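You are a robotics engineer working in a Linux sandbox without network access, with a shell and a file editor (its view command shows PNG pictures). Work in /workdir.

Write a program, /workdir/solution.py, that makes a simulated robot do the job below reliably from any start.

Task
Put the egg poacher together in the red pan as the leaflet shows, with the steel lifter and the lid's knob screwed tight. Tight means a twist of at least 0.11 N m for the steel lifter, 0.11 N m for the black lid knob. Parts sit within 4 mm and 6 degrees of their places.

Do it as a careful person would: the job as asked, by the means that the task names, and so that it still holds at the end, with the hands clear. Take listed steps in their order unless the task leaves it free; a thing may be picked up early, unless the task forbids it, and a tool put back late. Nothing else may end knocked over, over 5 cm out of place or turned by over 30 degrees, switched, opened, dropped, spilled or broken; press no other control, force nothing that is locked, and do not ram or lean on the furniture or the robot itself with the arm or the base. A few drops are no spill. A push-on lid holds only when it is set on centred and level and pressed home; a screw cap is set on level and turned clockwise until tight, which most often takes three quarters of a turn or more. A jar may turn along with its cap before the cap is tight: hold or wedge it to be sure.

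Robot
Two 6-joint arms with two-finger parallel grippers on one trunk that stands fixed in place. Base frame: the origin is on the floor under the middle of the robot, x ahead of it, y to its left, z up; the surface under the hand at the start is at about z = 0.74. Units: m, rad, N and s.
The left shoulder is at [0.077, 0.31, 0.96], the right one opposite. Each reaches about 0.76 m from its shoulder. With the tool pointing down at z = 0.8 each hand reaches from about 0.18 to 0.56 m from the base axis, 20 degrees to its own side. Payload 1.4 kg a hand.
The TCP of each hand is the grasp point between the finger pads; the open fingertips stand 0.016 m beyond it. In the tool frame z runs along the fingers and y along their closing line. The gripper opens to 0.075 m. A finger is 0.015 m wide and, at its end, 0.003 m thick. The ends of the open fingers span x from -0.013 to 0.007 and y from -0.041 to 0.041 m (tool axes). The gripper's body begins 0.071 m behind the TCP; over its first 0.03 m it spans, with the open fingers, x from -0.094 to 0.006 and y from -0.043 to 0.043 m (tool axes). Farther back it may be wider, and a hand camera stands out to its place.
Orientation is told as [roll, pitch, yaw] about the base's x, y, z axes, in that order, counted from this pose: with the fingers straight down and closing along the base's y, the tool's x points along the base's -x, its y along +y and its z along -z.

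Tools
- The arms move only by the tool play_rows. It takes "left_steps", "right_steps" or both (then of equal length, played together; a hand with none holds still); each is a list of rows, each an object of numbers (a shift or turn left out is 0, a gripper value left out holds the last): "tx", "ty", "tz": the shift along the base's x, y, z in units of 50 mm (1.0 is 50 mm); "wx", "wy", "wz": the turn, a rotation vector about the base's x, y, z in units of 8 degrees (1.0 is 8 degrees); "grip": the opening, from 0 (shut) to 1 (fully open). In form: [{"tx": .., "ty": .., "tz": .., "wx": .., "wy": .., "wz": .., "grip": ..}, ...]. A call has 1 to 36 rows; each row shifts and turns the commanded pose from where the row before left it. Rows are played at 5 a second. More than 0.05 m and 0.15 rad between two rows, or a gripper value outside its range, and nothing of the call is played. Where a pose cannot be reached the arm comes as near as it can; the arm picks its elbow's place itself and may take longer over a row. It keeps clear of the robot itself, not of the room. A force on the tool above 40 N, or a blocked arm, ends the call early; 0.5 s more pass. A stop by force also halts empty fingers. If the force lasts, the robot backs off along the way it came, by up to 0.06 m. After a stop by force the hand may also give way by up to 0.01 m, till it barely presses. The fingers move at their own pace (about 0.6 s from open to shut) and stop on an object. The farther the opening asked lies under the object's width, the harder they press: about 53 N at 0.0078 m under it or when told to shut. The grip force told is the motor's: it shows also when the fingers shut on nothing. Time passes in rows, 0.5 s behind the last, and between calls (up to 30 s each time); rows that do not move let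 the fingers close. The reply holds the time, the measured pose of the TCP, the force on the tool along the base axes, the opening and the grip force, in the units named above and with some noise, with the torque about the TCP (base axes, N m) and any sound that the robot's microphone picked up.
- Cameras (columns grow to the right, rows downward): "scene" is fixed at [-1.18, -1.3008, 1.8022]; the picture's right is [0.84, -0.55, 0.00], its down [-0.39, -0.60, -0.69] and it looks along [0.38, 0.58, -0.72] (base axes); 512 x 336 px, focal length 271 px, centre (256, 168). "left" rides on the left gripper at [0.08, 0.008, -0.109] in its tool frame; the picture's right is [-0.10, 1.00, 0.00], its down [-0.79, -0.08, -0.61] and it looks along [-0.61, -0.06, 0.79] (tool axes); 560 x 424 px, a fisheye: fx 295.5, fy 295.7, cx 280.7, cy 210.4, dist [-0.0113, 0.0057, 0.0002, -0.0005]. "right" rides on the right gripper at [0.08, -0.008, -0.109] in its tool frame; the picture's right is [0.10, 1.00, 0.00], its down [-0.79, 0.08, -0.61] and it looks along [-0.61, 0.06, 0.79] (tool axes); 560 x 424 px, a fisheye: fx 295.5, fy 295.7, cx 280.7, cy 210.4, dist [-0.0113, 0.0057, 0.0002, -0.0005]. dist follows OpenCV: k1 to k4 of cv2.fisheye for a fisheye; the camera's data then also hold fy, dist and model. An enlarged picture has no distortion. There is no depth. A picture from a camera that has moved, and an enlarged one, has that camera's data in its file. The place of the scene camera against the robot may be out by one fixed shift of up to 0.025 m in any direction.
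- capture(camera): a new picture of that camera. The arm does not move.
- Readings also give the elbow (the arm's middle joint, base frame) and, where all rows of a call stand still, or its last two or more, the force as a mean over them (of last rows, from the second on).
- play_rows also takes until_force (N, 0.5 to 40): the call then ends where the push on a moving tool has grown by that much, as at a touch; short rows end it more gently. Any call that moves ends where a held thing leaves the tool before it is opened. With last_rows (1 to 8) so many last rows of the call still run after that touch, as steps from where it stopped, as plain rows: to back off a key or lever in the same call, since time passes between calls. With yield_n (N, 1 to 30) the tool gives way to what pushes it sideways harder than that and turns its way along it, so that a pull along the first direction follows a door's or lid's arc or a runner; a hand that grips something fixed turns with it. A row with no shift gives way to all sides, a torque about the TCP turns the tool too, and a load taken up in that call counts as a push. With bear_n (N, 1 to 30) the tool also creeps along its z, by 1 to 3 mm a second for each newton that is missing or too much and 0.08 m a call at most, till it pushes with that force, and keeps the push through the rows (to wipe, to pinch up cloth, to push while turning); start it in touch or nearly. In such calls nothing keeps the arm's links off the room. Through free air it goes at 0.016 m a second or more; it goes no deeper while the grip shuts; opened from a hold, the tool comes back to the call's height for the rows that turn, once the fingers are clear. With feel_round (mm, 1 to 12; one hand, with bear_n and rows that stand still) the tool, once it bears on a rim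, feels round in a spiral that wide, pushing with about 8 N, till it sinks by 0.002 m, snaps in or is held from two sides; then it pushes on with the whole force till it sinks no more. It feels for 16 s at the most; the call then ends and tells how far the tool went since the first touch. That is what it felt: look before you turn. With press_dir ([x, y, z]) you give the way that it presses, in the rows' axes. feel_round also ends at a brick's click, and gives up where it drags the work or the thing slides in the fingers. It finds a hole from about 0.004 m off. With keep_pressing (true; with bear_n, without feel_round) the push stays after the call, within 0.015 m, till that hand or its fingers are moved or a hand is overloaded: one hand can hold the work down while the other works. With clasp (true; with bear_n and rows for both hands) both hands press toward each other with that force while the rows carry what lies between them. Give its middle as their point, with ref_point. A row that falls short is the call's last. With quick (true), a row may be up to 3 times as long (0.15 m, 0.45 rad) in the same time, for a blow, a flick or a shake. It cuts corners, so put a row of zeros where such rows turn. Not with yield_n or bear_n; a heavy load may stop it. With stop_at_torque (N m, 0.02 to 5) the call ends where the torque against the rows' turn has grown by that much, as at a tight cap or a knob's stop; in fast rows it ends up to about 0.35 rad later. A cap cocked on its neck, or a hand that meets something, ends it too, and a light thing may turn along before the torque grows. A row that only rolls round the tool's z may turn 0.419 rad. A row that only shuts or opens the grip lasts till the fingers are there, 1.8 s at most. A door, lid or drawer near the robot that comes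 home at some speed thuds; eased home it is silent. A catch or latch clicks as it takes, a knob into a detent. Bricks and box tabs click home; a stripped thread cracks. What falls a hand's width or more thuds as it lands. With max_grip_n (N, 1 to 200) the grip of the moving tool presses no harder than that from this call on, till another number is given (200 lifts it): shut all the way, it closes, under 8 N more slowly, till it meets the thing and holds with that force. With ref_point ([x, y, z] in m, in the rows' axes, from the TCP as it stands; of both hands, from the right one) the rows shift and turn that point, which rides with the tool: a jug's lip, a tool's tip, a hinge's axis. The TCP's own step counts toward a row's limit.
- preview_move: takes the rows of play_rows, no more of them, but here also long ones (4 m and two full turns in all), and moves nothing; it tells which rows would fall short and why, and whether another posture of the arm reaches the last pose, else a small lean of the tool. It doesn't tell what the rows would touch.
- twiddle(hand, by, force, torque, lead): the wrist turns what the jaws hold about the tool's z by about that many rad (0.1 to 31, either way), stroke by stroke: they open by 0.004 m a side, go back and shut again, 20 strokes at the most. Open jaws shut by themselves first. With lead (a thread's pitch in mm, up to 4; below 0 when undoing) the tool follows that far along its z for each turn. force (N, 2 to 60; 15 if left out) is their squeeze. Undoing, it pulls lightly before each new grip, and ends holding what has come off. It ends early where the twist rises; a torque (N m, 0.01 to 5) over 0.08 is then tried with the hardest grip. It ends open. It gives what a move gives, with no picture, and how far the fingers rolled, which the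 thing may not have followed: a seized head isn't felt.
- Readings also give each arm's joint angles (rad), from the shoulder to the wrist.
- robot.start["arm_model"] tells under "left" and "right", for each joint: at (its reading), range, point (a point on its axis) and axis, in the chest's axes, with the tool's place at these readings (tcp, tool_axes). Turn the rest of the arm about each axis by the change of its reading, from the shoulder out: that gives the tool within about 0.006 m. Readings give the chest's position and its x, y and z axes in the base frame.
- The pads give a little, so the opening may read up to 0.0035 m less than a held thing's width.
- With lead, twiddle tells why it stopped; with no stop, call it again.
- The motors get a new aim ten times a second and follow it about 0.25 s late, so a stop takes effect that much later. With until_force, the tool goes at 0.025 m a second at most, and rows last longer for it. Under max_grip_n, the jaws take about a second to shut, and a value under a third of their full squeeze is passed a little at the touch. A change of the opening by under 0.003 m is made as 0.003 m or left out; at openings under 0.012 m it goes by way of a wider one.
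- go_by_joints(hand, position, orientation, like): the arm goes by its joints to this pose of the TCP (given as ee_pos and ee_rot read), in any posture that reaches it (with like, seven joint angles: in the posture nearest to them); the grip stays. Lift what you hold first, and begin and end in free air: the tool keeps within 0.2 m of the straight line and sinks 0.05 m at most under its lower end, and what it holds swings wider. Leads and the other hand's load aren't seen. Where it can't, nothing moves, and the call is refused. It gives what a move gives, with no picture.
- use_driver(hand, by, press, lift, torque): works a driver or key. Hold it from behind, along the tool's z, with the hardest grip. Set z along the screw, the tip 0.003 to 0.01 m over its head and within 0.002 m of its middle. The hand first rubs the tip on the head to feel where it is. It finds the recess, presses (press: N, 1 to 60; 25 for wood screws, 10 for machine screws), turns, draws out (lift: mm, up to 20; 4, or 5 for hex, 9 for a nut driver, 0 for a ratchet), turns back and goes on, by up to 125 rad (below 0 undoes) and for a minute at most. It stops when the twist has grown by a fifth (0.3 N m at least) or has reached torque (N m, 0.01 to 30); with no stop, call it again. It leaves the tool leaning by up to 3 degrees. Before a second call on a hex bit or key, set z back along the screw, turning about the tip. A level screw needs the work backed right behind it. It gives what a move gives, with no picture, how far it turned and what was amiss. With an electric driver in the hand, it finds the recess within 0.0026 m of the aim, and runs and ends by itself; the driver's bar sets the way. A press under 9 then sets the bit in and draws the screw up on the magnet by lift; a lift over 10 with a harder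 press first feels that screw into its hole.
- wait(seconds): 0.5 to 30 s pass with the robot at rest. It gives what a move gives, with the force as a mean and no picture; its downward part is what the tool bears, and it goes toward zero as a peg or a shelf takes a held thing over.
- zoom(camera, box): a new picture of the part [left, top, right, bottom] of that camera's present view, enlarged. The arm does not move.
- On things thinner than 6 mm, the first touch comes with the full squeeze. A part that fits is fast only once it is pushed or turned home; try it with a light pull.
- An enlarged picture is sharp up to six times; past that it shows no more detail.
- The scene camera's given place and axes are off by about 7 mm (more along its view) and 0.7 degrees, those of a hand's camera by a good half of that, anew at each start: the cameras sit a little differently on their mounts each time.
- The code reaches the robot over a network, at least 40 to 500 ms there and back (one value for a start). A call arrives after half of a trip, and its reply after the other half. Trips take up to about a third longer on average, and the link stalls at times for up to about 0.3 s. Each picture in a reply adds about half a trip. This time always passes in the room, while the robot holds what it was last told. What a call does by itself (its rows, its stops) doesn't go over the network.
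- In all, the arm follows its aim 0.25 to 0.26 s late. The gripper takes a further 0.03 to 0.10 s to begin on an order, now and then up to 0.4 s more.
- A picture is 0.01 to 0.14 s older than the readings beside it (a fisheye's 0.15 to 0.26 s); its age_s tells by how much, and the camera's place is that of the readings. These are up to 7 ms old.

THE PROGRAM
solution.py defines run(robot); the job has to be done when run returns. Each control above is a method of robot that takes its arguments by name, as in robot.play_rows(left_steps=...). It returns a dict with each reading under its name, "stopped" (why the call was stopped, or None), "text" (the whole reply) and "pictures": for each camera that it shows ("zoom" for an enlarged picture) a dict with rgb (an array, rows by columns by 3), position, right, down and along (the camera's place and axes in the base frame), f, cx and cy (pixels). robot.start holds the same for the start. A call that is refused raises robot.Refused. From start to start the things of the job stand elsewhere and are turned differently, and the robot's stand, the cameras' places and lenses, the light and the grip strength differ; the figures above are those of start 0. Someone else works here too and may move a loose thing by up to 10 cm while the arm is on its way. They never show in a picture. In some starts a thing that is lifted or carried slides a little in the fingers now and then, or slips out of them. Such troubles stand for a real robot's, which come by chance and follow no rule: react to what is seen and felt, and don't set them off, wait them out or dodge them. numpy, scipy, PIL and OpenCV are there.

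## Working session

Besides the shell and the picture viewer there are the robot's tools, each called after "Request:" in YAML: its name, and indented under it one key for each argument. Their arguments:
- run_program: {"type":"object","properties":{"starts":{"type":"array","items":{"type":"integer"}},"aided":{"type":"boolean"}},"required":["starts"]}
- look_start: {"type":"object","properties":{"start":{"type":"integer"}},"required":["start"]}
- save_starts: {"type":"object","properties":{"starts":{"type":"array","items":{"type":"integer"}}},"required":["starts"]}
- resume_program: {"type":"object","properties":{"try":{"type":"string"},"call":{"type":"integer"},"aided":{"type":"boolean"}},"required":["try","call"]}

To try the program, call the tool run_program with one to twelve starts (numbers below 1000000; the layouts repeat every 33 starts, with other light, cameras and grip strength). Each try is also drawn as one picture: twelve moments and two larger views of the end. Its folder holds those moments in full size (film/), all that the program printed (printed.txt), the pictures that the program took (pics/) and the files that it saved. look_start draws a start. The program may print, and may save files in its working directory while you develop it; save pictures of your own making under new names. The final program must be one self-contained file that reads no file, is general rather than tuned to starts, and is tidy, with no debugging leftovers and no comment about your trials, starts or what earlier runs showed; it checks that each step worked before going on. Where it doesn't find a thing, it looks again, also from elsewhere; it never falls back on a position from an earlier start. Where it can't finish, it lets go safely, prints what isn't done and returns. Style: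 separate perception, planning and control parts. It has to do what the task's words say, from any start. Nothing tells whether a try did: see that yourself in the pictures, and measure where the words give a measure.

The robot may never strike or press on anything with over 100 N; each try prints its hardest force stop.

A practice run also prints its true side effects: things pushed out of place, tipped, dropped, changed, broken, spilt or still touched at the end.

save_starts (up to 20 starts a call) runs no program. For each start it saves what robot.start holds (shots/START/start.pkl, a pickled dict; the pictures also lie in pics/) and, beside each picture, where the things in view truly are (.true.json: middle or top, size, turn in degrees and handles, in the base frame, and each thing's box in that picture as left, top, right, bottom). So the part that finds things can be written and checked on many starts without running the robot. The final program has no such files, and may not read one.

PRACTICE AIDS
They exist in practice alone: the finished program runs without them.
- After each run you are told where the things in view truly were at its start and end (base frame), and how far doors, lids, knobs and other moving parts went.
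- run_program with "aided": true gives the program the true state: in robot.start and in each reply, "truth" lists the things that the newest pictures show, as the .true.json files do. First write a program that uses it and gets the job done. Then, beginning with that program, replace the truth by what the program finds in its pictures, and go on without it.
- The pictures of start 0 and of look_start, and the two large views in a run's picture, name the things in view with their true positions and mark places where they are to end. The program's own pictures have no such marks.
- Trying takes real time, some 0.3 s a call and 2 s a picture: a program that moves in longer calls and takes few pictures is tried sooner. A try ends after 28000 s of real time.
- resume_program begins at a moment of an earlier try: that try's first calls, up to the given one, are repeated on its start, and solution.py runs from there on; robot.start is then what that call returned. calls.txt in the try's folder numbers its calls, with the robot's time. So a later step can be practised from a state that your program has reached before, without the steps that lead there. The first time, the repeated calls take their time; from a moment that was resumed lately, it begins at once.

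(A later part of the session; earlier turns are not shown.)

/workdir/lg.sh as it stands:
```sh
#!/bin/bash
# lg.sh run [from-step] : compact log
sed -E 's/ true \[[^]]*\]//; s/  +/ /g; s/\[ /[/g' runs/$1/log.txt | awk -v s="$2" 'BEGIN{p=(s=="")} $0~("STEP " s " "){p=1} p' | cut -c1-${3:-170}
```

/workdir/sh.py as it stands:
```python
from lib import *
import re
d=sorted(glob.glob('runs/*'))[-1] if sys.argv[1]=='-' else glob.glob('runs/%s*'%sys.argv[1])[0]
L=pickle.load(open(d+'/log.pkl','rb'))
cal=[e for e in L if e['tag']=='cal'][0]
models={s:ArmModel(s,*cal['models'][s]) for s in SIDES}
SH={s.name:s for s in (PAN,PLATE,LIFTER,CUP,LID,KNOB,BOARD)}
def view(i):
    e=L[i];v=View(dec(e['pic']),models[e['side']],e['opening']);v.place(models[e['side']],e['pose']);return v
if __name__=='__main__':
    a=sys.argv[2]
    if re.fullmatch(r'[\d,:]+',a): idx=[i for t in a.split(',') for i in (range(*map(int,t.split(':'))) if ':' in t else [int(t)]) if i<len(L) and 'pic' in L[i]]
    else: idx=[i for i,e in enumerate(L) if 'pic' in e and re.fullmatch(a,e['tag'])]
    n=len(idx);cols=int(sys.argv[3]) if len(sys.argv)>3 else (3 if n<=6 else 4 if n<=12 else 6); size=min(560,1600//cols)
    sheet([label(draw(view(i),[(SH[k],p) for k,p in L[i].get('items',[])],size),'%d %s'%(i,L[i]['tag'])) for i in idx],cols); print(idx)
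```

```bash
cd /workdir; cat src/f_plan.py src/g_control.py
```

```text
# ======================================================================================
# Planning
# ======================================================================================

def finger_points(opening):
    """Points on the lower part of both fingers, in the tool frame."""
    points = []
    for z in np.r_[16:-9:-4, -9:-41:-7.7]:
        near, far, thick = (np.interp(-z, -FINGER[:, 0], FINGER[:, k]) for k in (1, 2, 3))
        across = np.linspace(near, far, 5 if z > -10 else 8)
        points.append(lattice(across, np.outer((1, -1), opening / 2 / MM + np.array([0, thick])).ravel(), (z,)))
    return np.vstack(points) * MM


def body_points(opening):
    """Points on the rest of the hand: the fingers' heels, the body, the camera and the wrist."""
    wide = max(45, opening / 2 / MM + 25)
    blocks = (((-46, -wide, -54), (8, wide, -42)), ((-94, -wide, -100), (9, wide, -54)),
              ((-94, -68, -170), (9, 68, -100)), ((10, -20, -135), (90, 20, -102)), ((90, -20, -135), (102, 20, -116)), ((-90, -45, -215), (2, 45, -170)))
    return np.vstack([Block(low, high, 20).surface(22 * MM) for low, high in blocks])


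class Relief:
    """How high things stand over each cell of the map."""

    def __init__(self, heights):
        self.heights, self._widened = heights.astype(np.float32), {}

    def clearance(self, poses, points, margin):
        """For each pose, how far its points stay above everything that lies within a margin of them."""
        if margin not in self._widened:
            size = 1 + 2 * round(margin / MAP_STEP)
            disc = cv2.getStructuringElement(cv2.MORPH_ELLIPSE, (size + 2, size + 2))[1:-1, 1:-1]
            self._widened[margin] = cv2.dilate(self.heights, disc.copy())
        gaps, points = [np.zeros(0)], np.float32(np.c_[points, np.ones(len(points))].T)
        cells = np.float32((poses[:, :2] - MAP[0, 0, :2, None] * np.eye(4)[3]) / MAP_STEP)
        for k in range(0, len(poses), 500):
            rows, columns, z = (np.float32(part[k:k + 500]) @ points for part in (cells[:, 0], cells[:, 1], poses[:, 2]))
            below = cv2.remap(self._widened[margin], columns, rows, cv2.INTER_NEAREST, borderMode=cv2.BORDER_REPLICATE)
            gaps.append((z - below).min(-1))
        return np.concatenate(gaps)


def strain(q):
    """A cost for joint angles that are awkward for the arm."""
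    return 25 * (np.clip(q[:, 2], 1.2, 2.4) - q[:, 2]) ** 2 + q[:, 4] ** 2 + 0.3 * q[:, 5] ** 2


def route(model, heights, start, goal, points):
    """Joint angles that take the tool from the angles start to the pose goal, as low as is safe for its points."""
    relief, end = Relief(np.maximum(heights, TABLE_Z + 0.05)), model.nearest_joints(goal, 0.75)
    line = model.tool(np.linspace(start, end, 30))
    for altitude in np.arange(TABLE_Z, 1.12, 0.01):
        across = model.nearest_joints(raised(line, np.maximum(altitude - line[:, 2, 3], 0)), 0.75)
        if relief.clearance(model.tool(across), points, 20 * MM).min() > 15 * MM:
            return np.r_[np.linspace(start, across[0], 8), across, np.linspace(across[-1], end, 8)]
    raise Mishap("there is no free way for the hand")


def plan_view(world, thing, models, lenses, random):
    """The side and the tool pose from which a hand's camera has a good view of the whole of a thing."""
    points, relief, options = transform(thing.pose, 1.1 * thing.shape.sparse[::5]), Relief(world.heights()), []
    yaw, pitch, distance, row = lattice(np.arange(-120, 121, 15) * DEG, np.arange(-20, 51, 10) * DEG,
                                        (0.2, 0.25, 0.3, 0.35), (-0.4, -0.25, -0.1)).T
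    for side, lens in lenses.items():
        model, turns = models[side], tool_pose(0 * Z, yaw, pitch)
        cameras = turns @ model.mount
        sight = np.einsum("nij,nj->ni", cameras[:, :3, :3], unit(Z + np.outer(row, Y)))
        tools = shift(thing.centre - sight * distance[:, None] - place_of(cameras)) @ turns
        q, shown = model.joints(tools), lens.sees(transform(lens.tool @ inverse(tools), points)).mean(1)
        cost = 15 * np.sqrt(1 - shown) + 8 * distance + 6 * (np.arccos(-sight[:, 2]) - 20 * DEG) ** 2 + strain(q) \
            + 0.4 * random.random(len(q))
        hand = np.r_[finger_points(FULL_OPENING), body_points(FULL_OPENING)]
        cost[(leeway(q) < 0.1) | (q[:, 2] < 0.8) | (tools[:, 0, 3] < 0.22)
             | (relief.clearance(tools, hand, 20 * MM) < 30 * MM)] = np.inf
        options.append((cost.min(), side, tools[cost.argmin()]))
    cost, side, tool = min(options, key=lambda option: option[0])
    if not np.isfinite(cost):
        raise Mishap(f"no camera gets near the {thing.shape.name}")
    return side, tool


# ---- Grasps --------------------------------------------------------------------------

def tips_at(r, z):
    """The pads' place, for each pitch, that keeps the fingertips at a height."""
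    return lambda pitch: np.outer(z + 5 * np.cos(pitch) + 7.4 * abs(np.sin(pitch)), Z) + r * X


def pads_at(z):
    return lambda pitch: np.outer(np.full(len(pitch), z), Z)


class Grip:
    """A way to hold a part, given in mm and degrees, with its tool poses in the part's frame.

    The poses have a row for each pitch and a column for each turn about the part's axis.
    A roll of 90 closes the fingers along that axis.
    """

    def __init__(self, pads, width, opening, force, pitches, turns=range(0, 360, 15), roll=0, cost=0.0):
        self.width, self.opening, self.force, self.cost = width * MM, opening * MM, force, cost
        pitches, turns = np.array(pitches)[:, None] * DEG, np.array(turns) * DEG
        self.poses = shift(pads(pitches)[:, None] * MM) @ spin(Z, turns) @ spin(X, roll * DEG) @ tool_pose(0 * Z, 0, pitches)
        self.fingers, self.body = finger_points(self.opening), body_points(self.opening)

    def holds(self, opening):
        return abs(opening - self.width) < 2.5 * MM + 0.12 * self.width


ANY_PITCH, FROM_ABOVE, FROM_BELOW = range(-180, 180, 5), range(-30, 51, 5), np.r_[-180:-115:5, 120:180:5]
GRIPS = {
    PLATE: [Grip(tips_at(0, 4.1), 4.5, 22, 200, FROM_ABOVE)],
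    LID: [Grip(tips_at(0, 31), 4.5, 22, 200, FROM_ABOVE)],
    LIFTER: [Grip(pads_at(25), 22.5, 38, 40, ANY_PITCH),
             Grip(pads_at(8), 16.5, 31, 40, FROM_BELOW, cost=2),
             Grip(pads_at(17), 32.5, 47, 30, [0], range(0, 360, 5), roll=90, cost=2)],
    KNOB: [Grip(pads_at(27), 38, 55, 40, ANY_PITCH),
           Grip(pads_at(8), 22, 35, 40, FROM_BELOW, cost=1),
           Grip(pads_at(17), 32.5, 53, 30, [0], range(0, 360, 5), roll=90, cost=4)],
    CUP: [Grip(tips_at(25.5, 32.5), 15, 27, 20, FROM_ABOVE, turns=(0, 180)),
          Grip(pads_at(28), 63, 75, 10, range(-180, 180, 5), range(0, 360, 10), cost=8),
          Grip(pads_at(12), 49, 75, 10, FROM_BELOW, cost=8)],
}
HOVER = 35 * MM
STROKE_STEP = 5 * DEG


def backed_off(tools, distance):
    """The tool poses moved upward without a shift along the fingers' closing line."""
    closing = tools[..., :3, 1]
    return shift(distance * unit(Z - closing * closing[..., 2:])) @ tools


def upright_frame(shape, pose):
    """The pose, for a round part turned about its axis so that its y lies level."""
    axis = axis_of(pose)
    return pose if shape.period else shift(place_of(pose)) @ spin(Z, heading(axis)) @ spin(Y, tilt(pose))


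class Rater:
    """Rates tool poses by how easily an arm reaches them and by how much room the hand has there."""

    def __init__(self, heights, models):
        beside_trunk = (abs(MAP[..., 1]) < 0.4) * np.select([MAP[..., 0] < 0.12, MAP[..., 0] < 0.15], [1.1, 0.86])
        self.relief, self.models = Relief(np.maximum(heights, beside_trunk)), models

    def rate(self, side, grip, tools):
        """The cost of each of an array of tool poses; infinite where it can't be used."""
        costs = np.full(tools.shape[:-2], np.inf)
        index = np.argwhere((tools[..., 2, 2] < -np.cos(56 * DEG)) & (abs(tools[..., 2, 1]) < np.sin(32 * DEG)))
        q = self.models[side].joints(tools[tuple(index.T)])
        reached = (leeway(q) > 0.1) & (q[:, 2] > 0.68)
        index, q = index[reached], q[reached]
        poses = tools[tuple(index.T)]
        cost = strain(q) + grip.cost + 4 * (1 + poses[:, 2, 2]) + 8 * poses[:, 2, 1] ** 2
        hover = backed_off(poses, HOVER)
        q = self.models[side].joints(hover)
        cost[(leeway(q) < 0.07) | (q[:, 2] < 0.55)] = np.inf
        for at, points, margin, gap, penalty in (
                (poses, grip.fingers, 2, 1, np.inf), (poses, grip.body, 12, 3, np.inf), (hover, grip.fingers, 4, 1, np.inf),
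                (poses, grip.fingers, 4, 1, 3), (poses, grip.fingers, 8, 1, 1), (poses, grip.body, 20, 10, 1.5)):
            left = np.flatnonzero(np.isfinite(cost))
            cost[left[self.relief.clearance(at[left], points, margin * MM) < gap * MM]] += penalty
        costs[tuple(index.T)] = cost
        return costs


# ---- From where a part lies to where it belongs --------------------------------------

@dataclass(eq=False)
class Place:
    """Where a part can be set down: on a base, relative to that, or else on the table."""
    local: np.ndarray
    hover: float = 15 * MM  # how far above it the part is still free of everything
    base: Thing = None
    cost: float = 0.0
    fall: float = 0.0  # how far above it the part is let go
    thread: float = 0.0  # how far down the part is screwed from there

    @property
    def pose(self):
        return self.local if self.base is None else levelled(self.base.pose) @ self.local

    @property
    def release(self):
        return raised(self.pose, self.fall)


HOP = 12  # the cost of picking a part up once more


def stopovers(world, thing, random):
    """Random places on free, flat ground, at which a part can be left to take it again otherwise."""
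    shape, ground = thing.shape, world.ground()
    flat = (cv2.morphologyEx(ground, cv2.MORPH_GRADIENT, np.ones((3, 3))) < 3 * MM) & erode(world.table, 21)
    free = (world.heights(thing) - ground < 3 * MM) & ~world.cloth & ~world.rack
    flat, free = (ndimage.distance_transform_edt(mask, MAP_STEP) for mask in (flat, free))
    near = np.minimum(*(length((MAP - base)[..., :2]) for base in ARM_BASE.values())) < 0.55
    cells = np.argwhere((flat > 0.7 * shape.radius + 15 * MM) & (free > shape.radius + 15 * MM) & near)
    places = []
    for i, j in random.permutation(cells)[:{PLATE: 60, LID: 120}.get(shape, 240)]:
        lean = 0 if random.random() < 0.6 or len(shape.tilts) == 1 else shape.tilts[1]
        pose = shape.resting(MAP[i, j] + ground[i, j] * Z, spin(Z, random.uniform(0, 2 * np.pi)) @ spin(Y, lean))
        places.append(Place(pose, cost=2 * apart(pose, thing.pose) + 3 * (lean > 0) + 3 * np.exp(-30 * (free[i, j] - shape.radius))))
    return places


class Planner:
    """Chooses the grasps and stopovers that bring a part to one of its goals at the least cost."""

    def __init__(self, world, thing, goals, models, random, whim=0.0):
        self.world, self.thing, self.shape, self.goals = world, thing, thing.shape, goals
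        self.random, self.whim = random.integers(1 << 30), whim
        self.rater = Rater(world.heights(thing), models)
        self.places = goals + stopovers(world, thing, random)
        self.releases = np.array([place.release for place in self.places])
        self.ways = list(itertools.product(SIDES, GRIPS[thing.shape]))
        at = {way: self._pooled(self._place_costs(*way, way[1].poses)) for way in self.ways}
        self.rest = np.array([place.cost if place in goals else np.inf for place in self.places])
        for _ in range(5):
            self.onward = {way: (at[way] + self.rest[:, None, None]).min(0) for way in self.ways}
            from_there = np.min([(at[way] + self.onward[way]).min((1, 2)) for way in self.ways], 0)
            self.rest[len(goals):] = (HOP + from_there + [place.cost for place in self.places])[len(goals):]

    def _pooled(self, costs):
        """For a round part, the turn about its axis is free each time."""
        return costs if self.shape.period else costs.min(-1, keepdims=True)

    def _place_costs(self, side, grip, grasps):
        costs = self.rater.rate(side, grip, self.releases[:, None, None] @ grasps)
        if self.shape in (LIFTER, KNOB):
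            pitch = np.arctan2(-grasps[..., 2, 0], -grasps[..., 2, 2])
            costs[:len(self.goals)] += np.where(abs(pitch - 13 * DEG) < 26 * DEG, 8 * (pitch - 20 * DEG) ** 2, np.inf)
        return costs

    def grasp(self):
        """The best way to pick the part up: its cost, the side, the grip and the tool pose in the part's frame."""
        pose = self.thing.pose
        frame, options, random = upright_frame(self.shape, pose), [], np.random.default_rng(self.random)
        sunk = np.clip(-Relief(self.world.ground()).clearance(frame[None], self.shape.sparse, 0)[0], 0, 3 * MM)
        skews = (0, 10, -10, 20, -20) if self.shape in (LIFTER, KNOB) and np.sin(tilt(pose)) > 0.9 else (0,)
        for (side, grip), skew in itertools.product(self.ways, skews):
            pads = shift(place_of(frame @ grip.poses @ shift(PAD)))
            tools = pads @ spin(Z, skew * DEG) @ inverse(pads) @ frame @ grip.poses
            costs = self.rater.rate(side, grip, raised(tools, sunk)) + self.onward[side, grip] + (skew / 5) ** 2
            costs += self.whim * (random.random() + random.random(costs.shape[1]))
            best = np.unravel_index(costs.argmin(), costs.shape)
            options.append((costs[best], side, grip, inverse(pose) @ tools[best]))
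        return min(options, key=lambda option: option[0])

    def placing(self, side, grip, held, aside=False):
        """The best place for the part as it sits in the hand, or the best stopover, and the tool pose there."""
        grasps = spin(Z, around(1 if self.shape.period else 36)[None]) @ inverse(held)
        if not self.shape.period:
            grasps = spin(Z, -heading(inverse(held)[:3, 1]) + np.pi / 2) @ grasps
        costs = self._place_costs(side, grip, grasps)[:, 0] + np.minimum(self.rest, 1000)[:, None]
        costs[:len(self.goals) * aside] = np.inf
        if not np.isfinite(costs.min(initial=np.inf)):
            raise Mishap(f"there is no place for the {self.shape.name} as it is held")
        place, turn = np.unravel_index(costs.argmin(), costs.shape)
        return self.places[place], self.releases[place] @ grasps[0, turn]


def plan_strokes(world, screw, models):
    """The side and the tool poses, in the screw's frame, of the best clockwise stroke on its head."""
    grip, rater, options = GRIPS[screw.shape][0], Rater(world.heights(screw), models), []
    pitches, turns = np.arange(0, 41, 5) * DEG, np.arange(0, 2 * np.pi - 1e-6, STROKE_STEP)
    grasps = tool_pose(place_of(grip.poses[0, 0] @ shift(PAD)), turns, pitches[:, None])
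    for side in SIDES:
        costs = rater.rate(side, grip, shift(place_of(screw.pose)) @ grasps)
        for count in range(7, 30, 2):
            worst = ndimage.maximum_filter1d(costs, count, mode="wrap") + 120 / count
            pitch, turn = np.unravel_index(worst.argmin(), worst.shape)
            options.append((worst[pitch, turn], side, grasps[pitch, (turn + count // 2 - np.arange(count)) % len(turns)]))
    cost, side, stroke = min(options, key=lambda option: option[0])
    if not np.isfinite(cost):
        raise Mishap(f"no hand can turn the {screw.shape.name}")
    return side, stroke


def hemmed_in(world, thing, margin):
    """Whether a part lies outside the pan, but within a margin of what stands up or juts out from that."""
    pan = Relief(world.heights(*[other for other in world.things if other not in world.assembly]))
    outside = length((thing.centre - world.pan.centre)[:2]) > 0.09
    return outside and pan.clearance(thing.pose[None], thing.shape.sparse, margin)[0] < -20 * MM


def plan_slide(world, thing, handle, slid, models):
    """How to slide the pan away from a part by a handle: the cost, the side, the grasp and the shift.

    Together with the shift by which it has been slid so far, the pan stays near its place.
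    """
    grip, options = GRIPS[handle.shape][0], [(np.inf, None, None, None)]
    here, there = Rater(world.heights(handle), models), Rater(world.heights(thing, *world.assembly), models)
    for side, turn in itertools.product(SIDES, np.arange(-45, 46, 15) * DEG):
        step = 30 * MM * circle(heading(world.pan.centre - thing.centre) + turn)
        gap = there.relief.clearance((shift(step) @ world.pan.pose)[None], PAN.sparse, 4 * MM)[0]
        if length(slid + step) < 32 * MM and gap > -4 * MM:
            tools = handle.pose @ grip.poses
            costs = here.rate(side, grip, tools) + there.rate(side, grip, shift(step) @ tools) + 20 * turn ** 2
            options.append((costs.min(), side, grip.poses[np.unravel_index(costs.argmin(), costs.shape)], step))
    return min(options, key=lambda option: option[0])


def seats(world, thing):
    """The places where a part belongs. The screwed parts stop short of them, where their threads begin."""
    if thing is world.plate:
        turns = yaw_of(world.pan.pose) + around(4) - yaw_of(thing.pose)
        return [Place(shift(LEDGE * Z) @ spin(Z, a), 36 * MM, world.pan, abs(wrap(turn))) for a, turn in zip(around(4), turns)]
    if thing is world.lifter:
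        return [Place(shift((PLATE_TOP + 7 * MM) * Z), 13 * MM, world.plate, thread=7 * MM)]
    if thing is world.lid:
        return [Place(shift((RIM - LID_LIP) * Z), 18 * MM, world.pan)]
    if thing is world.knob:
        return [Place(shift((LID_TOP + 3 * MM) * Z), 17 * MM, world.lid, thread=3 * MM)]
    places = [Place(shift(hole + (PLATE_TOP - FLANGE) * Z) @ spin(Z, heading(hole)), 35 * MM - fall, world.plate, cost, fall)
              for hole in HOLES for cost, fall in ((0, 0), (4, 9 * MM))]
    taken = [cup.pose for cup in world.cups if cup in world.assembly and cup is not thing]
    return [place for place in places if all(apart(place.pose, pose) > 0.02 for pose in taken)]


def awkward_first(world, cup, models):
    """The holes that a cup held by its tab can hardly reach, if there are any: they need their neighbours empty."""
    places, rater, grip = seats(world, cup), Rater(world.heights(cup), models), GRIPS[CUP][0]
    easy = [p for p in places if min(rater.rate(side, grip, p.release @ grip.poses).min() for side in SIDES) < 9]
    return [p for p in places if all(apart(p.pose, other.pose) > 0.02 for other in easy)] or places


# ======================================================================================
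# Control
# ======================================================================================

ROW_KEYS = ("tx", "ty", "tz", "wx", "wy", "wz")
ROW_UNITS = np.repeat([0.05, 8 * DEG], 3)
ROWS_IN_A_CALL = 36


class Hand:
    """One arm with its gripper and camera, told where the tool is truly to go."""

    def __init__(self, robot, side):
        self.robot, self.side, self.reply = robot, side, robot.start
        picture = robot.start["pictures"][side]
        self.model = ArmModel(side, inverse(self.read_pose) @ given_pose(picture))
        self.lens = View(picture, self.model, self.opening)
        self.push = 0.0  # the upward force that the arm is set to exert

    def reading(self, name):
        return np.array(self.reply[f"{self.side}_{name}"], float)

    @property
    def read_pose(self):
        turn = Rotation.from_euler("xyz", self.reading("ee_rot")).as_rotvec()
        return shift(self.reading("ee_pos")) @ rotate(turn) @ TOOL_DOWN

    @property
    def q(self):
        return joints_for(self.side, self.read_pose)

    @property
    def pose(self):
        return self.model.tool(self.q)

    @property
    def opening(self):
        return float(self.reading("grip_width"))

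    @property
    def force(self):
        """The force on the tool beyond the one that it is set to bear."""
        return self.reading("ft_force") + self.push * Z

    def ask(self, control, **arguments):
        try:
            return control(**arguments)
        except self.robot.Refused as refusal:
            raise Mishap(f"the robot refused a call: {refusal}") from refusal

    def play(self, rows, **options):
        """Plays rows; False if the torque asked for ended them. Any other early end is a mishap."""
        self.reply = self.ask(self.robot.play_rows, **{f"{self.side}_steps": rows}, **options)
        stopped = self.reply["stopped"]
        if stopped:
            self.push = 0.0
        if stopped and not ("stop_at_torque" in options and "torque grew" in stopped):
            raise Mishap(stopped)
        return not stopped

    def step(self, steps, opening=None, rest=1, **options):
        """Takes steps of the pose, a row for each, and rests for some rows."""
        rows = [dict(zip(ROW_KEYS, row)) for row in (np.reshape(steps, (-1, 6)) / ROW_UNITS).tolist()] + [{}] * rest
        if opening is not None:
            rows[0] = dict(rows[0], grip=opening / FULL_OPENING)
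        return all(self.play(rows[k:k + ROWS_IN_A_CALL], **options) for k in range(0, len(rows), ROWS_IN_A_CALL))

    def _aims(self, q, push):
        return forward(self.side, q + give(self.side, q, push * Z))

    def follow(self, path, pace=0.04, **options):
        """Goes along a finely divided path of joint angles, easing in and out; pace is the longest row."""
        aims = self._aims(path, self.push)
        steps = difference(aims[1:], aims[:-1])
        effort = np.maximum(length(steps[:, :3]) / pace, length(steps[:, 3:]) / min(0.13, 8 * pace))
        progress = np.r_[0, np.cumsum(effort + 1e-9)]
        count = int(progress[-1]) + 3
        speeds = np.minimum(np.minimum(np.arange(count), np.arange(count)[::-1]) + 1, 3)
        marks = np.r_[0, np.cumsum(speeds)] / speeds.sum() * progress[-1]
        aims = self._aims(np.stack([np.interp(marks, progress, joint) for joint in path.T], -1), self.push)
        return self.step(difference(aims[1:], aims[:-1]), **options)

    def glide(self, pose, pace=0.008, **options):
        """Goes to a pose in a straight line, or as near as the arm easily reaches."""
        line = nudged(self.pose, np.linspace(0, difference(pose, self.pose), 20))
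        self.follow(np.r_[[self.q], self.model.nearest_joints(line[1:], 0.55)], pace, **options)

    def settle(self, pose, within=0.5 * MM):
        """Makes up for friction and sag till the tool rests at the pose, or bears on something."""
        for _ in range(8):
            miss = difference(pose, self.pose)
            level, height, turn = length(miss[:2]) > within, abs(miss[2]) > 2 * within, length(miss[3:]) > 0.6 * DEG
            if not (level or height or turn) or length(self.force) > 4.5:
                break
            self.step([np.clip(miss * np.repeat([level, height, turn], [2, 1, 3]), -0.02, 0.02)])

    def approach(self, poses, within=0.5 * MM):
        """Goes from pose to pose, and comes to rest exactly at each."""
        for pose in poses:
            self.glide(pose)
            self.settle(pose, within)

    def drag(self, pose):
        """Goes to a pose against friction, and takes the strain off the soft arm there."""
        lag = np.zeros(6)
        for _ in range(3):
            self.glide(pose, pace=0.004, rest=2)
            lag += difference(pose, self.pose)
        self.step([-lag / 3] * 3, rest=2)

    def touch_down(self, pose):
        """Lowers what is held to a pose and leaves its weight there; returns how far above the pose it rests."""
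        self.glide(pose, pace=0.003)
        self.bear(-1.5)
        height = self.pose[2, 3] - pose[2, 3]
        self.bear(0.0)
        return height

    def bear(self, push):
        """Sets the soft arm to exert an upward force, with none sideways: to carry a weight or, below zero, to press."""
        change = difference(self._aims(self.q, push), self._aims(self.q, self.push))
        count = int(abs(push - self.push) / 3) + 1
        if push != self.push:
            self.push = push
            self.step([change / count] * count)

    def open_to(self, opening):
        self.play([{"grip": min(1.0, opening / FULL_OPENING)}])

    def squeeze(self, force):
        self.play([{"grip": 0.0}, {}, {}], max_grip_n=force)

    def capture(self):
        reply = self.ask(self.robot.capture, camera=self.side)
        return View(reply["pictures"][self.side], self.model, self.opening)

    def zoom_on(self, centre, radius):
        """An enlarged picture of a ball."""
        camera = self.pose @ self.model.mount
        size = np.array(self.lens.rgb.shape[1::-1])
        half = np.clip(self.lens.f * radius / length(centre - place_of(camera)), 47, size[1] // 2)
        middle = np.clip(self.lens.project(centre, camera), half, size - half)
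        box = [int(edge) for edge in np.r_[middle - half, middle + half]]
        reply = self.ask(self.robot.zoom, camera=self.side, box=box)
        return View(reply["pictures"]["zoom"], self.model, self.opening)
```

```bash
cd /workdir; ./lg.sh 030_start6 | tail -12; python3 sh.py 030_start6 '38,63,88,188' 2
```

```text
 refit cup 5 0.66
 refit cup 5 0.62
 refit lid knob 5 0.63
 refit steel lifter 4 0.43
 search steel lifter s0.64 [0.459, 0.236, 0.748] y-9 t78 5 cpu 337
 look_at steel lifter left [0.464, 0.233, 0.839] q [-0.13 0.64 1.55 0.83 -0.08 -0.35]
 #215 fit steel lifter s0.50 moved [-0.4 -0.2 0.9 -0. 0. 0.1] y-17.6 t83.5 y-103 t81 err [6.5 -12.8 -0. ]
 #216 refind steel lifter s0.51 [0.46, 0.237, 0.751] y-18 t84 y-103 t81 err [6.5 -12.8 -0. ]
[452 969s] PICK steel lifter [0.46, 0.237, 0.751] y-18 t84 cost inf
Mishap: there is no way to take the steel lifter.
Not done: set the steel lifter on its stud; screw the steel lifter tight; square the cup plate in the pan; put a cup in; put a cup in; put a cup in; put a cup in; check t
[456 980s] END cpu 340 mem 541
[38, 63, 88, 188]
```

View /workdir/v/a.png

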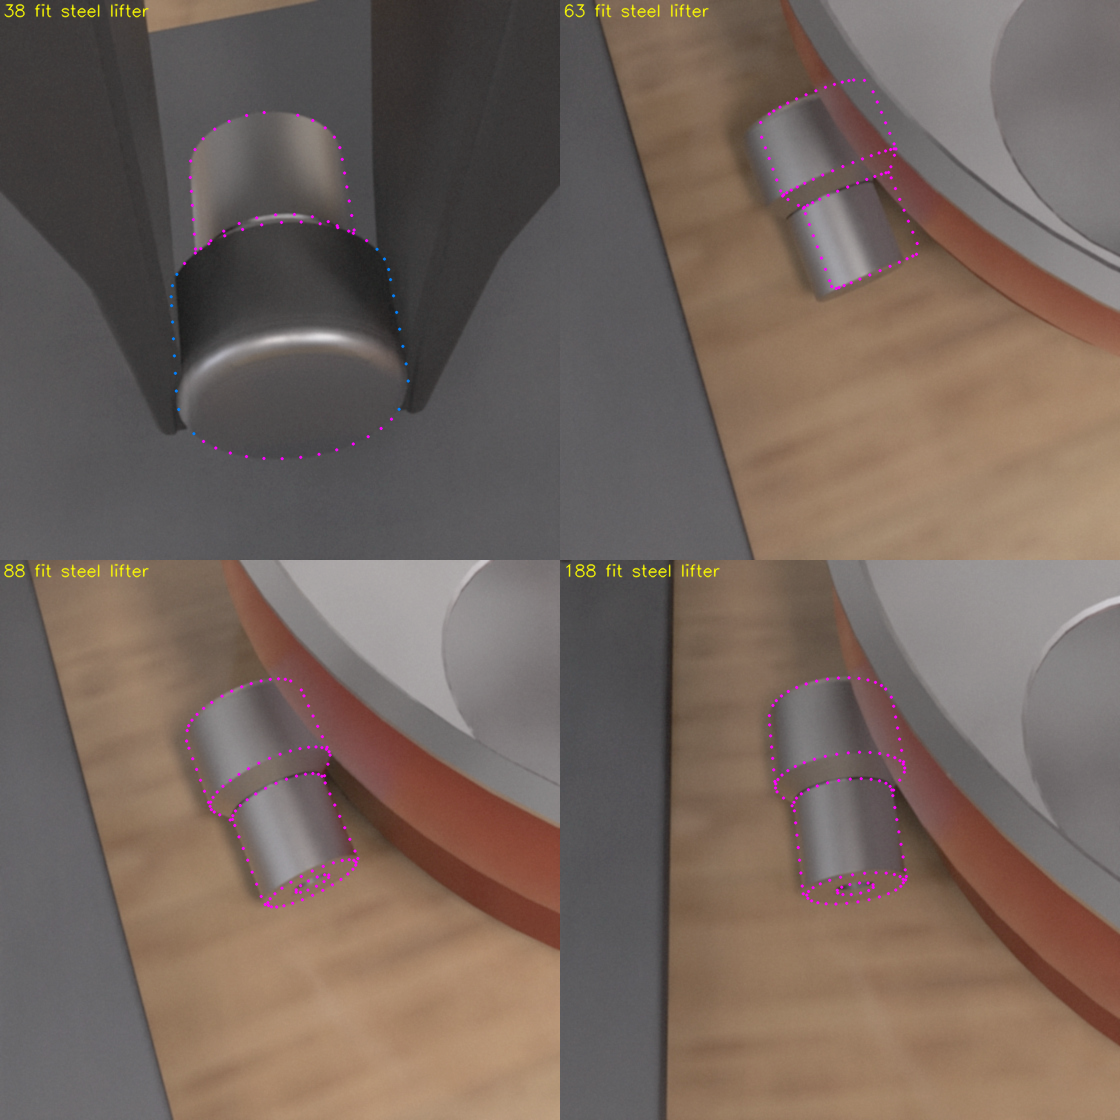

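```bash
cd /workdir; for r in 030_start14 030_start13 030_start8; do echo == $r; ./lg.sh $r | grep -E 'STEP|PICK|Mishap|MISFIT|placing|STOPPED|EXC|END|DRAG|LOOSE|search|TEXT|put together|Not done|down' | cut -c1-130 | grep -v 'search' ; done
```

```text
== 030_start14
[0 0s] STEP 0 find the parts m0 cpu 1 mem 115
[47 109s] STEP 1 put the cup plate into the pan m0 cpu 72 mem 520
[47 109s] PICK cup plate [0.456, 0.561, 0.767] y9 t1 cost 0.3
 placing goal [0.486, 0.198, 0.78] tilt 0 q [-0.25 0.77 1.46 0.73 -0.05 -0.23]
 down -1.0 [-0. 0.3 0.6 0.2 0.3 0.1] F [0.7 0.1 -0.4]
 MISFIT cup plate [-0.9 -1.4 -0.9 0.2 -0.3 0. ]
[103 174s] STEP 2 set the steel lifter on its stud m0 cpu 76 mem 520
[103 174s] PICK steel lifter [0.481, 0.448, 0.762] y-90 t91 cost 34.3
 placing stop [0.297, 0.706, 0.752] tilt 90 q [1.2 0.87 1.46 0.77 0.06 -1.79]
 down 0.1 [0.6 0.4 0.8 -0.1 0. 0. ] F [-0.6 0.6 -0.4]
[159 246s] PICK steel lifter [0.28, 0.708, 0.752] y-97 t90 cost 16.7
 placing stop [0.282, 0.602, 0.75] tilt 0 q [1.28 1.11 1.29 1.22 0.63 -0.83]
 down 0.0 [-1. -0.3 0.3 -0.1 -0.2 0.1] F [0.2 1.3 -0.9]
[207 310s] PICK steel lifter [0.282, 0.602, 0.767] y-48 t0 cost 0.3
 placing goal [0.486, 0.197, 0.79] tilt 0 q [-0.26 0.69 1.5 0.7 -0.02 -0.07]
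 down 6.7 [2.2 -0. 6.9 -0.1 -0.4 0.1] F [-1.2 0. 5.4]
 down 0.9 [-0.6 0.1 1.2 0.1 0.1 0. ] F [-0.7 0.4 -1.4]
 MISFIT steel lifter [-0.2 0. -0.1 0.2 0.3 0. ]
[284 397s] STEP 3 screw the steel lifter tight m0 cpu 85 mem 520
 MISFIT steel lifter [0.2 0.2 -6.1 -0. 0.1 0. ]
[446 709s] STEP 4 square the cup plate in the pan m0 cpu 88 mem 520
[448 714s] STEP 5 put a cup in m0 cpu 89 mem 520
[448 714s] PICK cup [0.366, 0.362, 0.773] y-135 t0 cost 4.2
 placing goal [0.449, 0.23, 0.755] tilt 0 q [-0.22 0.69 1.62 0.83 -0.01 0.55]
 down 0.6 [0.4 0.5 0.8 -0.1 -0.1 0.1] F [-0.6 -0.1 0.5]
 MISFIT cup [0.3 -1.3 0.4 0.1 -0.3 -0.6]
[499 782s] STEP 6 put a cup in m0 cpu 101 mem 520
[499 782s] PICK cup [0.364, 0.011, 0.773] y-39 t0 cost 5.2
 placing goal [0.523, 0.162, 0.755] tilt 0 q [-0.29 0.75 1.53 0.37 0.23 0.44]
 down 0.8 [-1.1 -0. 1.1 0. 0.2 0.1] F [0. 0.4 -0.9]
 MISFIT cup [-0.5 1.1 0.6 -0. -0.1 0.6]
[556 854s] STEP 7 put a cup in m0 cpu 112 mem 520
[556 854s] PICK cup [0.313, 0.474, 0.772] y10 t1 cost 9.2
 placing goal [0.52, 0.231, 0.755] tilt 0 q [-0.19 0.78 1.44 0.64 -0.36 -0.9 ]
 down 1.3 [0.1 -0.1 1.3 0.2 -0.3 -0.3] F [-0.7 0.6 0.4]
 MISFIT cup [0.3 -0.4 1.1 0.2 -0.2 -0.4]
[610 923s] STEP 8 put a cup in m0 cpu 121 mem 520
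[610 923s] PICK cup [0.262, -0.119, 0.768] y-52 t19 cost 11.4
 placing stop [0.346, -0.07, 0.75] tilt 0 q [0.64 0.21 2.48 -0.11 -0.05 -0.01]
 down -1.3 [-0.2 -0.4 -0.3 -0.2 0.1 0.1] F [0.4 -0.5 -0.9]
[666 998s] PICK cup [0.346, -0.07, 0.773] y-140 t0 cost 5.1
 placing stop [0.354, -0.05, 0.75] tilt 0 q [-0.87 1.03 1.02 1.17 0.03 -0.31]
 down -1.3 [-0.1 0. -1. 0.1 -0. 0.1] F [0.2 0.2 0. ]
[725 1071s] PICK cup [0.354, -0.05, 0.773] y149 t0 cost 4.4
 placing stop [0.354, -0.05, 0.75] tilt 0 q [-0.88 0.94 1.17 1.03 0.01 -0.31]
 down -0.8 [0.4 -0.5 1.3 0. 0. 0.1] F [-1.3 0.3 -0.7]
[785 1136s] PICK cup [0.354, -0.05, 0.773] y149 t0 cost 4.4
 placing stop [0.354, -0.05, 0.75] tilt 0 q [-0.88 0.95 1.17 1.03 0.01 -0.3 ]
 down -0.7 [-0.3 0.4 -0.4 0.1 -0.1 0.1] F [0.6 -0.4 -0.3]
[838 1195s] PICK cup [0.354, -0.05, 0.773] y149 t0 cost 4.4
 placing goal [0.452, 0.161, 0.755] tilt 0 q [-0.32 0.74 1.54 0.86 -0. -1.11]
 down 1.2 [0. 0.3 1.2 -0. -0.2 -0. ] F [-0.6 -0.1 1.3]
 MISFIT cup [0.9 -0.7 1.1 -0.1 -0.1 0.7]
[897 1260s] STEP 9 check the cups m0 cpu 140 mem 520
[903 1266s] STEP 10 put the lid on m0 cpu 145 mem 520
 DRAGGED [3. -2.7 0.1 -0.8 -0.7 -0.1] F [-1.1 -0.1 0.5]
[925 1303s] STEP 11 put the lid on m0 cpu 147 mem 520
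[925 1303s] PICK glass lid [0.586, -0.141, 0.772] y0 t6 cost 5.6
 placing goal [0.482, 0.221, 0.802] tilt 0 q [0.86 1.11 0.86 0.33 -0.04 0.01]
 down 3.3 [1.8 2.4 4.1 0.5 -0.4 -0.2] F [-1.8 -3.2 5.8]
 MISFIT glass lid [2.6 7.7 4.1 2.6 -0.7 0. ]
[987 1379s] PICK glass lid [0.48, 0.228, 0.83] y35 t3 cost 0.1
 placing goal [0.477, 0.221, 0.804] tilt 0 q [-0.21 0.76 1.28 1. -0.01 -0.02]
 down -0.7 [-0.6 -0.5 -0.4 -0.3 -0.1 -0.1] F [1.2 -1.6 -0.5]
 MISFIT glass lid [-0.2 -2.2 0.2 0.3 0. 0. ]
[1030 1433s] STEP 12 set the knob on its stud m0 cpu 155 mem 520
[1030 1433s] PICK lid knob [0.462, 0.074, 0.757] y114 t70 cost 20.7
 placing stop [0.306, 0.586, 0.75] tilt 0 q [1.23 1.14 1.28 1.24 0.69 -0.83]
 down -0.6 [-0.3 0.1 -0.1 -0.1 -0.2 0. ] F [0.2 -0.6 -0.3]
[1074 1494s] PICK lid knob [0.306, 0.586, 0.767] y-32 t0 cost 0.3
 placing goal [0.481, 0.224, 0.834] tilt 0 q [-0.2 0.57 1.51 0.8 -0.01 -0.01]
 down 0.2 [-0.5 -1.1 0.6 -0. -0.1 -0.1] F [-0.2 0.3 -0.1]
 MISFIT lid knob [-0.2 -0. 0. 0.2 0.2 0. ]
[1124 1553s] STEP 13 screw the knob tight m0 cpu 163 mem 520
 MISFIT lid knob [-0.4 -0.2 -3.2 -0.2 0.1 0. ]
The egg poacher is put together.
[1224 1736s] END cpu 165 mem 520
== 030_start13
[0 0s] STEP 0 find the parts m0 cpu 1 mem 114
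[44 107s] STEP 1 put the cup plate into the pan m0 cpu 70 mem 524
[44 107s] PICK cup plate [0.595, 0.481, 0.766] y-1 t0 cost 1.3
 placing goal [0.593, 0.142, 0.781] tilt 0 q [-0.31 0.94 1.21 0.51 -0.13 -0.3 ]
 down -1.1 [-0.7 0.1 -0.2 0.1 0.3 -0. ] F [0.3 0.3 -1. ]
 MISFIT cup plate [-1.7 -1.1 -1.3 0. -0.3 0.1]
[104 183s] STEP 2 set the steel lifter on its stud m0 cpu 74 mem 524
[104 183s] PICK steel lifter [0.47, 0.501, 0.761] y5 t90 cost 21.5
 #40 held steel lifter s0.65 LOOSE 0.39 moved [3.6 3. -1.4 0.9 0.7 11. ] y-13.8 t90.6 y29 t91 err [7.8 -0.3 -0.4]
 placing stop [0.39, 0.63, 0.74] tilt 0 q [0.77 0.62 2.3 -0.7 -0.05 -0.03]
 down -1.9 [-0.3 -1. -1.1 -0.4 0.4 -0. ] F [1.6 -1. -1.1]
[149 249s] PICK steel lifter [0.39, 0.63, 0.757] y46 t0 cost 1.3
 placing goal [0.593, 0.142, 0.791] tilt 0 q [-0.28 0.91 1.17 0.58 0.06 0.04]
 down 0.3 [-0.3 0.2 0.4 -0.1 -0.1 0.1] F [0. 0.2 -0.2]
 MISFIT steel lifter [-0.3 0.3 -0.1 0. 0.1 0. ]
[211 326s] STEP 3 screw the steel lifter tight m0 cpu 81 mem 524
 MISFIT steel lifter [-0.1 -0.3 -7. 0.2 -0.5 0. ]
[417 721s] STEP 4 square the cup plate in the pan m0 cpu 85 mem 524
[419 726s] STEP 5 put a cup in m0 cpu 86 mem 524
[419 726s] PICK cup [0.418, -0.084, 0.773] y-82 t1 cost 24.0
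 placing stop [0.434, -0.062, 0.75] tilt 0 q [-0.79 0.73 1.76 -0.02 -0.07 -0.14]
 down -0.6 [-0.6 1.6 -0.2 -0.1 0.1 -0.3] F [-1.3 -0.4 0.4]
[466 800s] PICK cup [0.434, -0.062, 0.773] y-8 t0 cost 23.0
 #80 held cup s0.65 LOOSE 0.54 moved [2.5 -1.7 -0.6 0.2 -0.4 1.1] y-6.4 t1.3 y-7 t1 err [11.4 -2.1 -0.6]
 placing goal fall [0.635, 0.169, 0.755] tilt 0 q [-0.29 0.97 1.24 0.33 -0.3 -0.44]
 MISFIT cup [0. 0.3 1. 0.1 -0.4 0.6]
[517 867s] STEP 6 put a cup in m0 cpu 105 mem 524
[517 867s] PICK cup [0.482, 0.329, 0.772] y-136 t1 cost 15.1
 #91 held cup s0.70 LOOSE 0.10 moved [-12.1 -10.7 -15.3 -12.6 13.7 0.6] y-134.8 t18.6 y-136 t19 err [8.5 2.6 0.2]
 placing goal fall [0.565, 0.099, 0.756] tilt 0 q [-0.58 1.01 1.02 0.93 -0.7 -1.29]
 MISFIT cup [0.9 0.2 0.2 -0. -0.3 -0.2]
[575 948s] STEP 7 put a cup in m0 cpu 116 mem 524
[575 948s] PICK cup [0.391, 0.087, 0.763] y91 t1 cost 9.1
 placing goal fall [0.566, 0.172, 0.757] tilt 0 q [-0.2 0.87 1.25 0.76 0.21 0.54]
 MISFIT cup [-1.8 1.4 1.1 -0.3 -0.2 0.3]
[619 1013s] STEP 8 put a cup in m0 cpu 125 mem 524
[619 1013s] PICK cup [0.371, 0.362, 0.766] y107 t14 cost 23.3
 placing goal [0.638, 0.095, 0.755] tilt 0 q [-0.27 1.13 0.94 0.37 0.39 0.35]
 down 0.7 [0.5 0.2 1.1 -0.3 -0.5 0.1] F [-0.7 -0.1 0.2]
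 MISFIT cup [-0.2 -0.3 1.2 -0.2 0. 1.9]
[677 1097s] STEP 9 check the cups m0 cpu 131 mem 524
[683 1103s] STEP 10 put the lid on m0 cpu 138 mem 524
[683 1103s] PICK glass lid [0.501, -0.248, 0.772] y-0 t0 cost 14.8
 placing stop [0.478, -0.146, 0.75] tilt 0 q [0.34 0.91 1.23 0.95 -0.02 0.06]
 down 0.7 [-0.5 0.3 0.9 0. -0.1 0.1] F [-0.1 0.6 2.1]
[729 1173s] PICK glass lid [0.478, -0.146, 0.772] y8 t0 cost 2.0
 placing goal [0.601, 0.134, 0.803] tilt 0 q [-0.28 0.76 1.41 0.29 0.06 0.02]
 down -0.9 [-0.6 0.6 -0.5 0.1 0.2 0.1] F [-1.1 0.6 0.3]
 MISFIT glass lid [-0.1 -0. 0.1 0. 0.2 -0. ]
[786 1251s] STEP 11 set the knob on its stud m0 cpu 144 mem 524
[786 1251s] PICK lid knob [0.588, -0.011, 0.767] y-0 t0 cost 16.2
 placing stop [0.486, -0.098, 0.75] tilt 0 q [0.45 0.6 2.02 -0.15 0.02 0.02]
 down -0.4 [-1.2 -1.2 -0.1 -0.2 0.1 0. ] F [0.1 -0.2 -1.3]
[838 1324s] PICK lid knob [0.486, -0.098, 0.767] y-9 t0 cost 2.0
 placing goal [0.601, 0.132, 0.835] tilt 0 q [-0.29 0.81 1.21 0.53 0.05 0.02]
 down 0.4 [-0.1 0.6 0.9 -0.1 0. 0.1] F [0.6 -0.5 -0.9]
 MISFIT lid knob [0. 0. 0.4 0. 0.1 -0. ]
[891 1394s] STEP 12 screw the knob tight m0 cpu 149 mem 524
 MISFIT lid knob [-0. 0.1 -2.5 0. -0.1 0. ]
The egg poacher is put together.
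[1033 1647s] END cpu 152 mem 524
== 030_start8
[0 0s] STEP 0 find the parts m0 cpu 1 mem 114
[42 74s] STEP 1 put the cup plate into the pan m0 cpu 68 mem 526
[42 74s] PICK cup plate [0.467, 0.458, 0.766] y-0 t1 cost 0.2
 placing goal [0.483, 0.095, 0.78] tilt 0 q [-0.46 0.91 1.21 0.84 -0.08 -0.41]
 down -1.4 [-0.4 0.4 -1. 0.2 0.4 -0.1] F [-0.1 0.5 -0.4]
 MISFIT cup plate [-0.5 -0.4 -0.8 0.1 -0.3 0.2]
[85 160s] STEP 2 set the steel lifter on its stud m0 cpu 72 mem 526
[85 160s] PICK steel lifter [0.424, 0.218, 0.751] y-102 t82 cost 33.7
 placing stop [0.343, 0.603, 0.752] tilt 90 q [0.72 0.79 1.65 0.69 -0.12 1.62]
 down 0.9 [1.6 0.3 1.7 0. -0.3 -0.1] F [0.2 0.6 -1.6]
[137 230s] PICK steel lifter [0.332, 0.616, 0.752] y41 t90 cost 16.0
 placing stop [0.536, 0.29, 0.75] tilt 0 q [-0.05 0.61 2.26 -0.71 -0.03 0.02]
 down -0.9 [-0.2 -0. 1.2 0. 0.1 -0.1] F [-1. -0.3 0.2]
[193 305s] PICK steel lifter [0.536, 0.29, 0.767] y-2 t0 cost 0.3
 placing goal [0.484, 0.095, 0.789] tilt 0 q [-0.47 0.79 1.33 0.74 -0.03 -0.08]
 down 0.1 [0.1 0.4 0.3 0.2 0.2 -0.1] F [-0.1 0.5 -0.7]
 MISFIT steel lifter [-0.1 0.3 0. 0.3 0.3 -0. ]
[253 376s] STEP 3 screw the steel lifter tight m0 cpu 81 mem 526
 MISFIT steel lifter [0. -0. -6.3 0.1 0.2 -0. ]
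[425 714s] STEP 4 square the cup plate in the pan m0 cpu 84 mem 526
[427 719s] STEP 5 put a cup in m0 cpu 85 mem 526
[427 719s] PICK cup [0.27, 0.028, 0.763] y34 t1 cost 4.8
Mishap: the cup isn't where it was expected.
[432 735s] STEP 6 put a cup in m1 cpu 94 mem 526
[478 819s] PICK cup [0.33, 0.011, 0.763] y35 t2 cost 4.9
 placing goal [0.449, 0.129, 0.752] tilt 0 q [-0.46 0.9 1.27 1.04 -0.04 0.4 ]
 down 0.8 [1.5 -1.2 1. 0.2 0. -0. ] F [0.1 0. 0.7]
 MISFIT cup [0.8 -0.5 0.7 0.2 0.1 0.7]
[527 914s] STEP 7 put a cup in m0 cpu 133 mem 526
[527 914s] PICK cup [0.3, 0.294, 0.773] y-1 t1 cost 9.6
 placing goal fall [0.52, 0.128, 0.754] tilt 0 q [-0.37 0.95 1.08 0.94 -0.32 -1.06]
 MISFIT cup [-0.4 -0.2 0.1 0.2 -0.1 0.4]
[570 977s] STEP 8 put a cup in m0 cpu 144 mem 526
[570 977s] PICK cup [0.275, -0.1, 0.771] y-72 t22 cost 13.4
 placing goal fall [0.451, 0.059, 0.755] tilt 0 q [0.75 0.71 1.56 0.35 0.04 -0.02]
 MISFIT cup [-1.4 -1.3 0.9 -0.2 0. -1.2]
[627 1057s] STEP 9 put a cup in m0 cpu 153 mem 526
[627 1057s] PICK cup [0.246, 0.4, 0.768] y84 t16 cost 19.8
 TEXT ["left hand out of reach, approached as far as the arm can: row 4 (row 4: the arm would meet the robot's body; short by 0.00
 placing stop [0.324, 0.61, 0.74] tilt 0 q [0.85 0.96 1.17 0.99 -0.03 -0.01]
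 down 0.7 [0.7 -0.1 1.1 0.4 0.1 0.2] F [0. 0.3 1. ]
[673 1125s] PICK cup [0.324, 0.61, 0.763] y53 t0 cost 5.5
 placing stop [0.318, 0.656, 0.74] tilt 0 q [0.9 0.59 1.94 -0.02 -0.18 -0.18]
 down 0.9 [-0.5 0.6 1.4 0.2 -0.3 0.2] F [-0.7 -0.7 -0.4]
[715 1179s] PICK cup [0.318, 0.656, 0.763] y68 t0 cost 5.6
 placing goal fall [0.52, 0.061, 0.753] tilt 0 q [-0.47 0.8 1.45 0.27 0.19 0.31]
 MISFIT cup [0.3 0.3 -0.9 0.2 0.2 -0.9]
[762 1241s] STEP 10 check the cups m0 cpu 165 mem 526
[768 1246s] STEP 11 put the lid on m0 cpu 171 mem 526
[768 1246s] PICK glass lid [0.487, -0.245, 0.772] y0 t1 cost 1.5
 placing goal [0.483, 0.094, 0.801] tilt 0 q [0.76 0.88 1.15 0.5 0.07 0.05]
 down -1.0 [0.8 0.5 -0.8 0.1 -0.2 0.2] F [-1.1 -1.5 -0.3]
 MISFIT glass lid [0.4 1. -0.1 -0.3 0.1 0. ]
[816 1316s] STEP 12 set the knob on its stud m0 cpu 175 mem 526
[816 1316s] PICK lid knob [0.569, -0.093, 0.766] y0 t1 cost 2.3
 placing goal [0.484, 0.096, 0.834] tilt 0 q [0.76 0.88 1.07 0.59 0.08 0.06]
 down -0.1 [-0.1 -0.7 0.5 -0.2 0. -0.1] F [-1.4 -1. -2.4]
 MISFIT lid knob [0.1 0.2 0.3 -0.3 0. 0. ]
[880 1393s] STEP 13 screw the knob tight m0 cpu 179 mem 526
 MISFIT lid knob [0.2 0.1 -3. -0. 0.2 0. ]
The egg poacher is put together.
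[970 1579s] END cpu 181 mem 526
```

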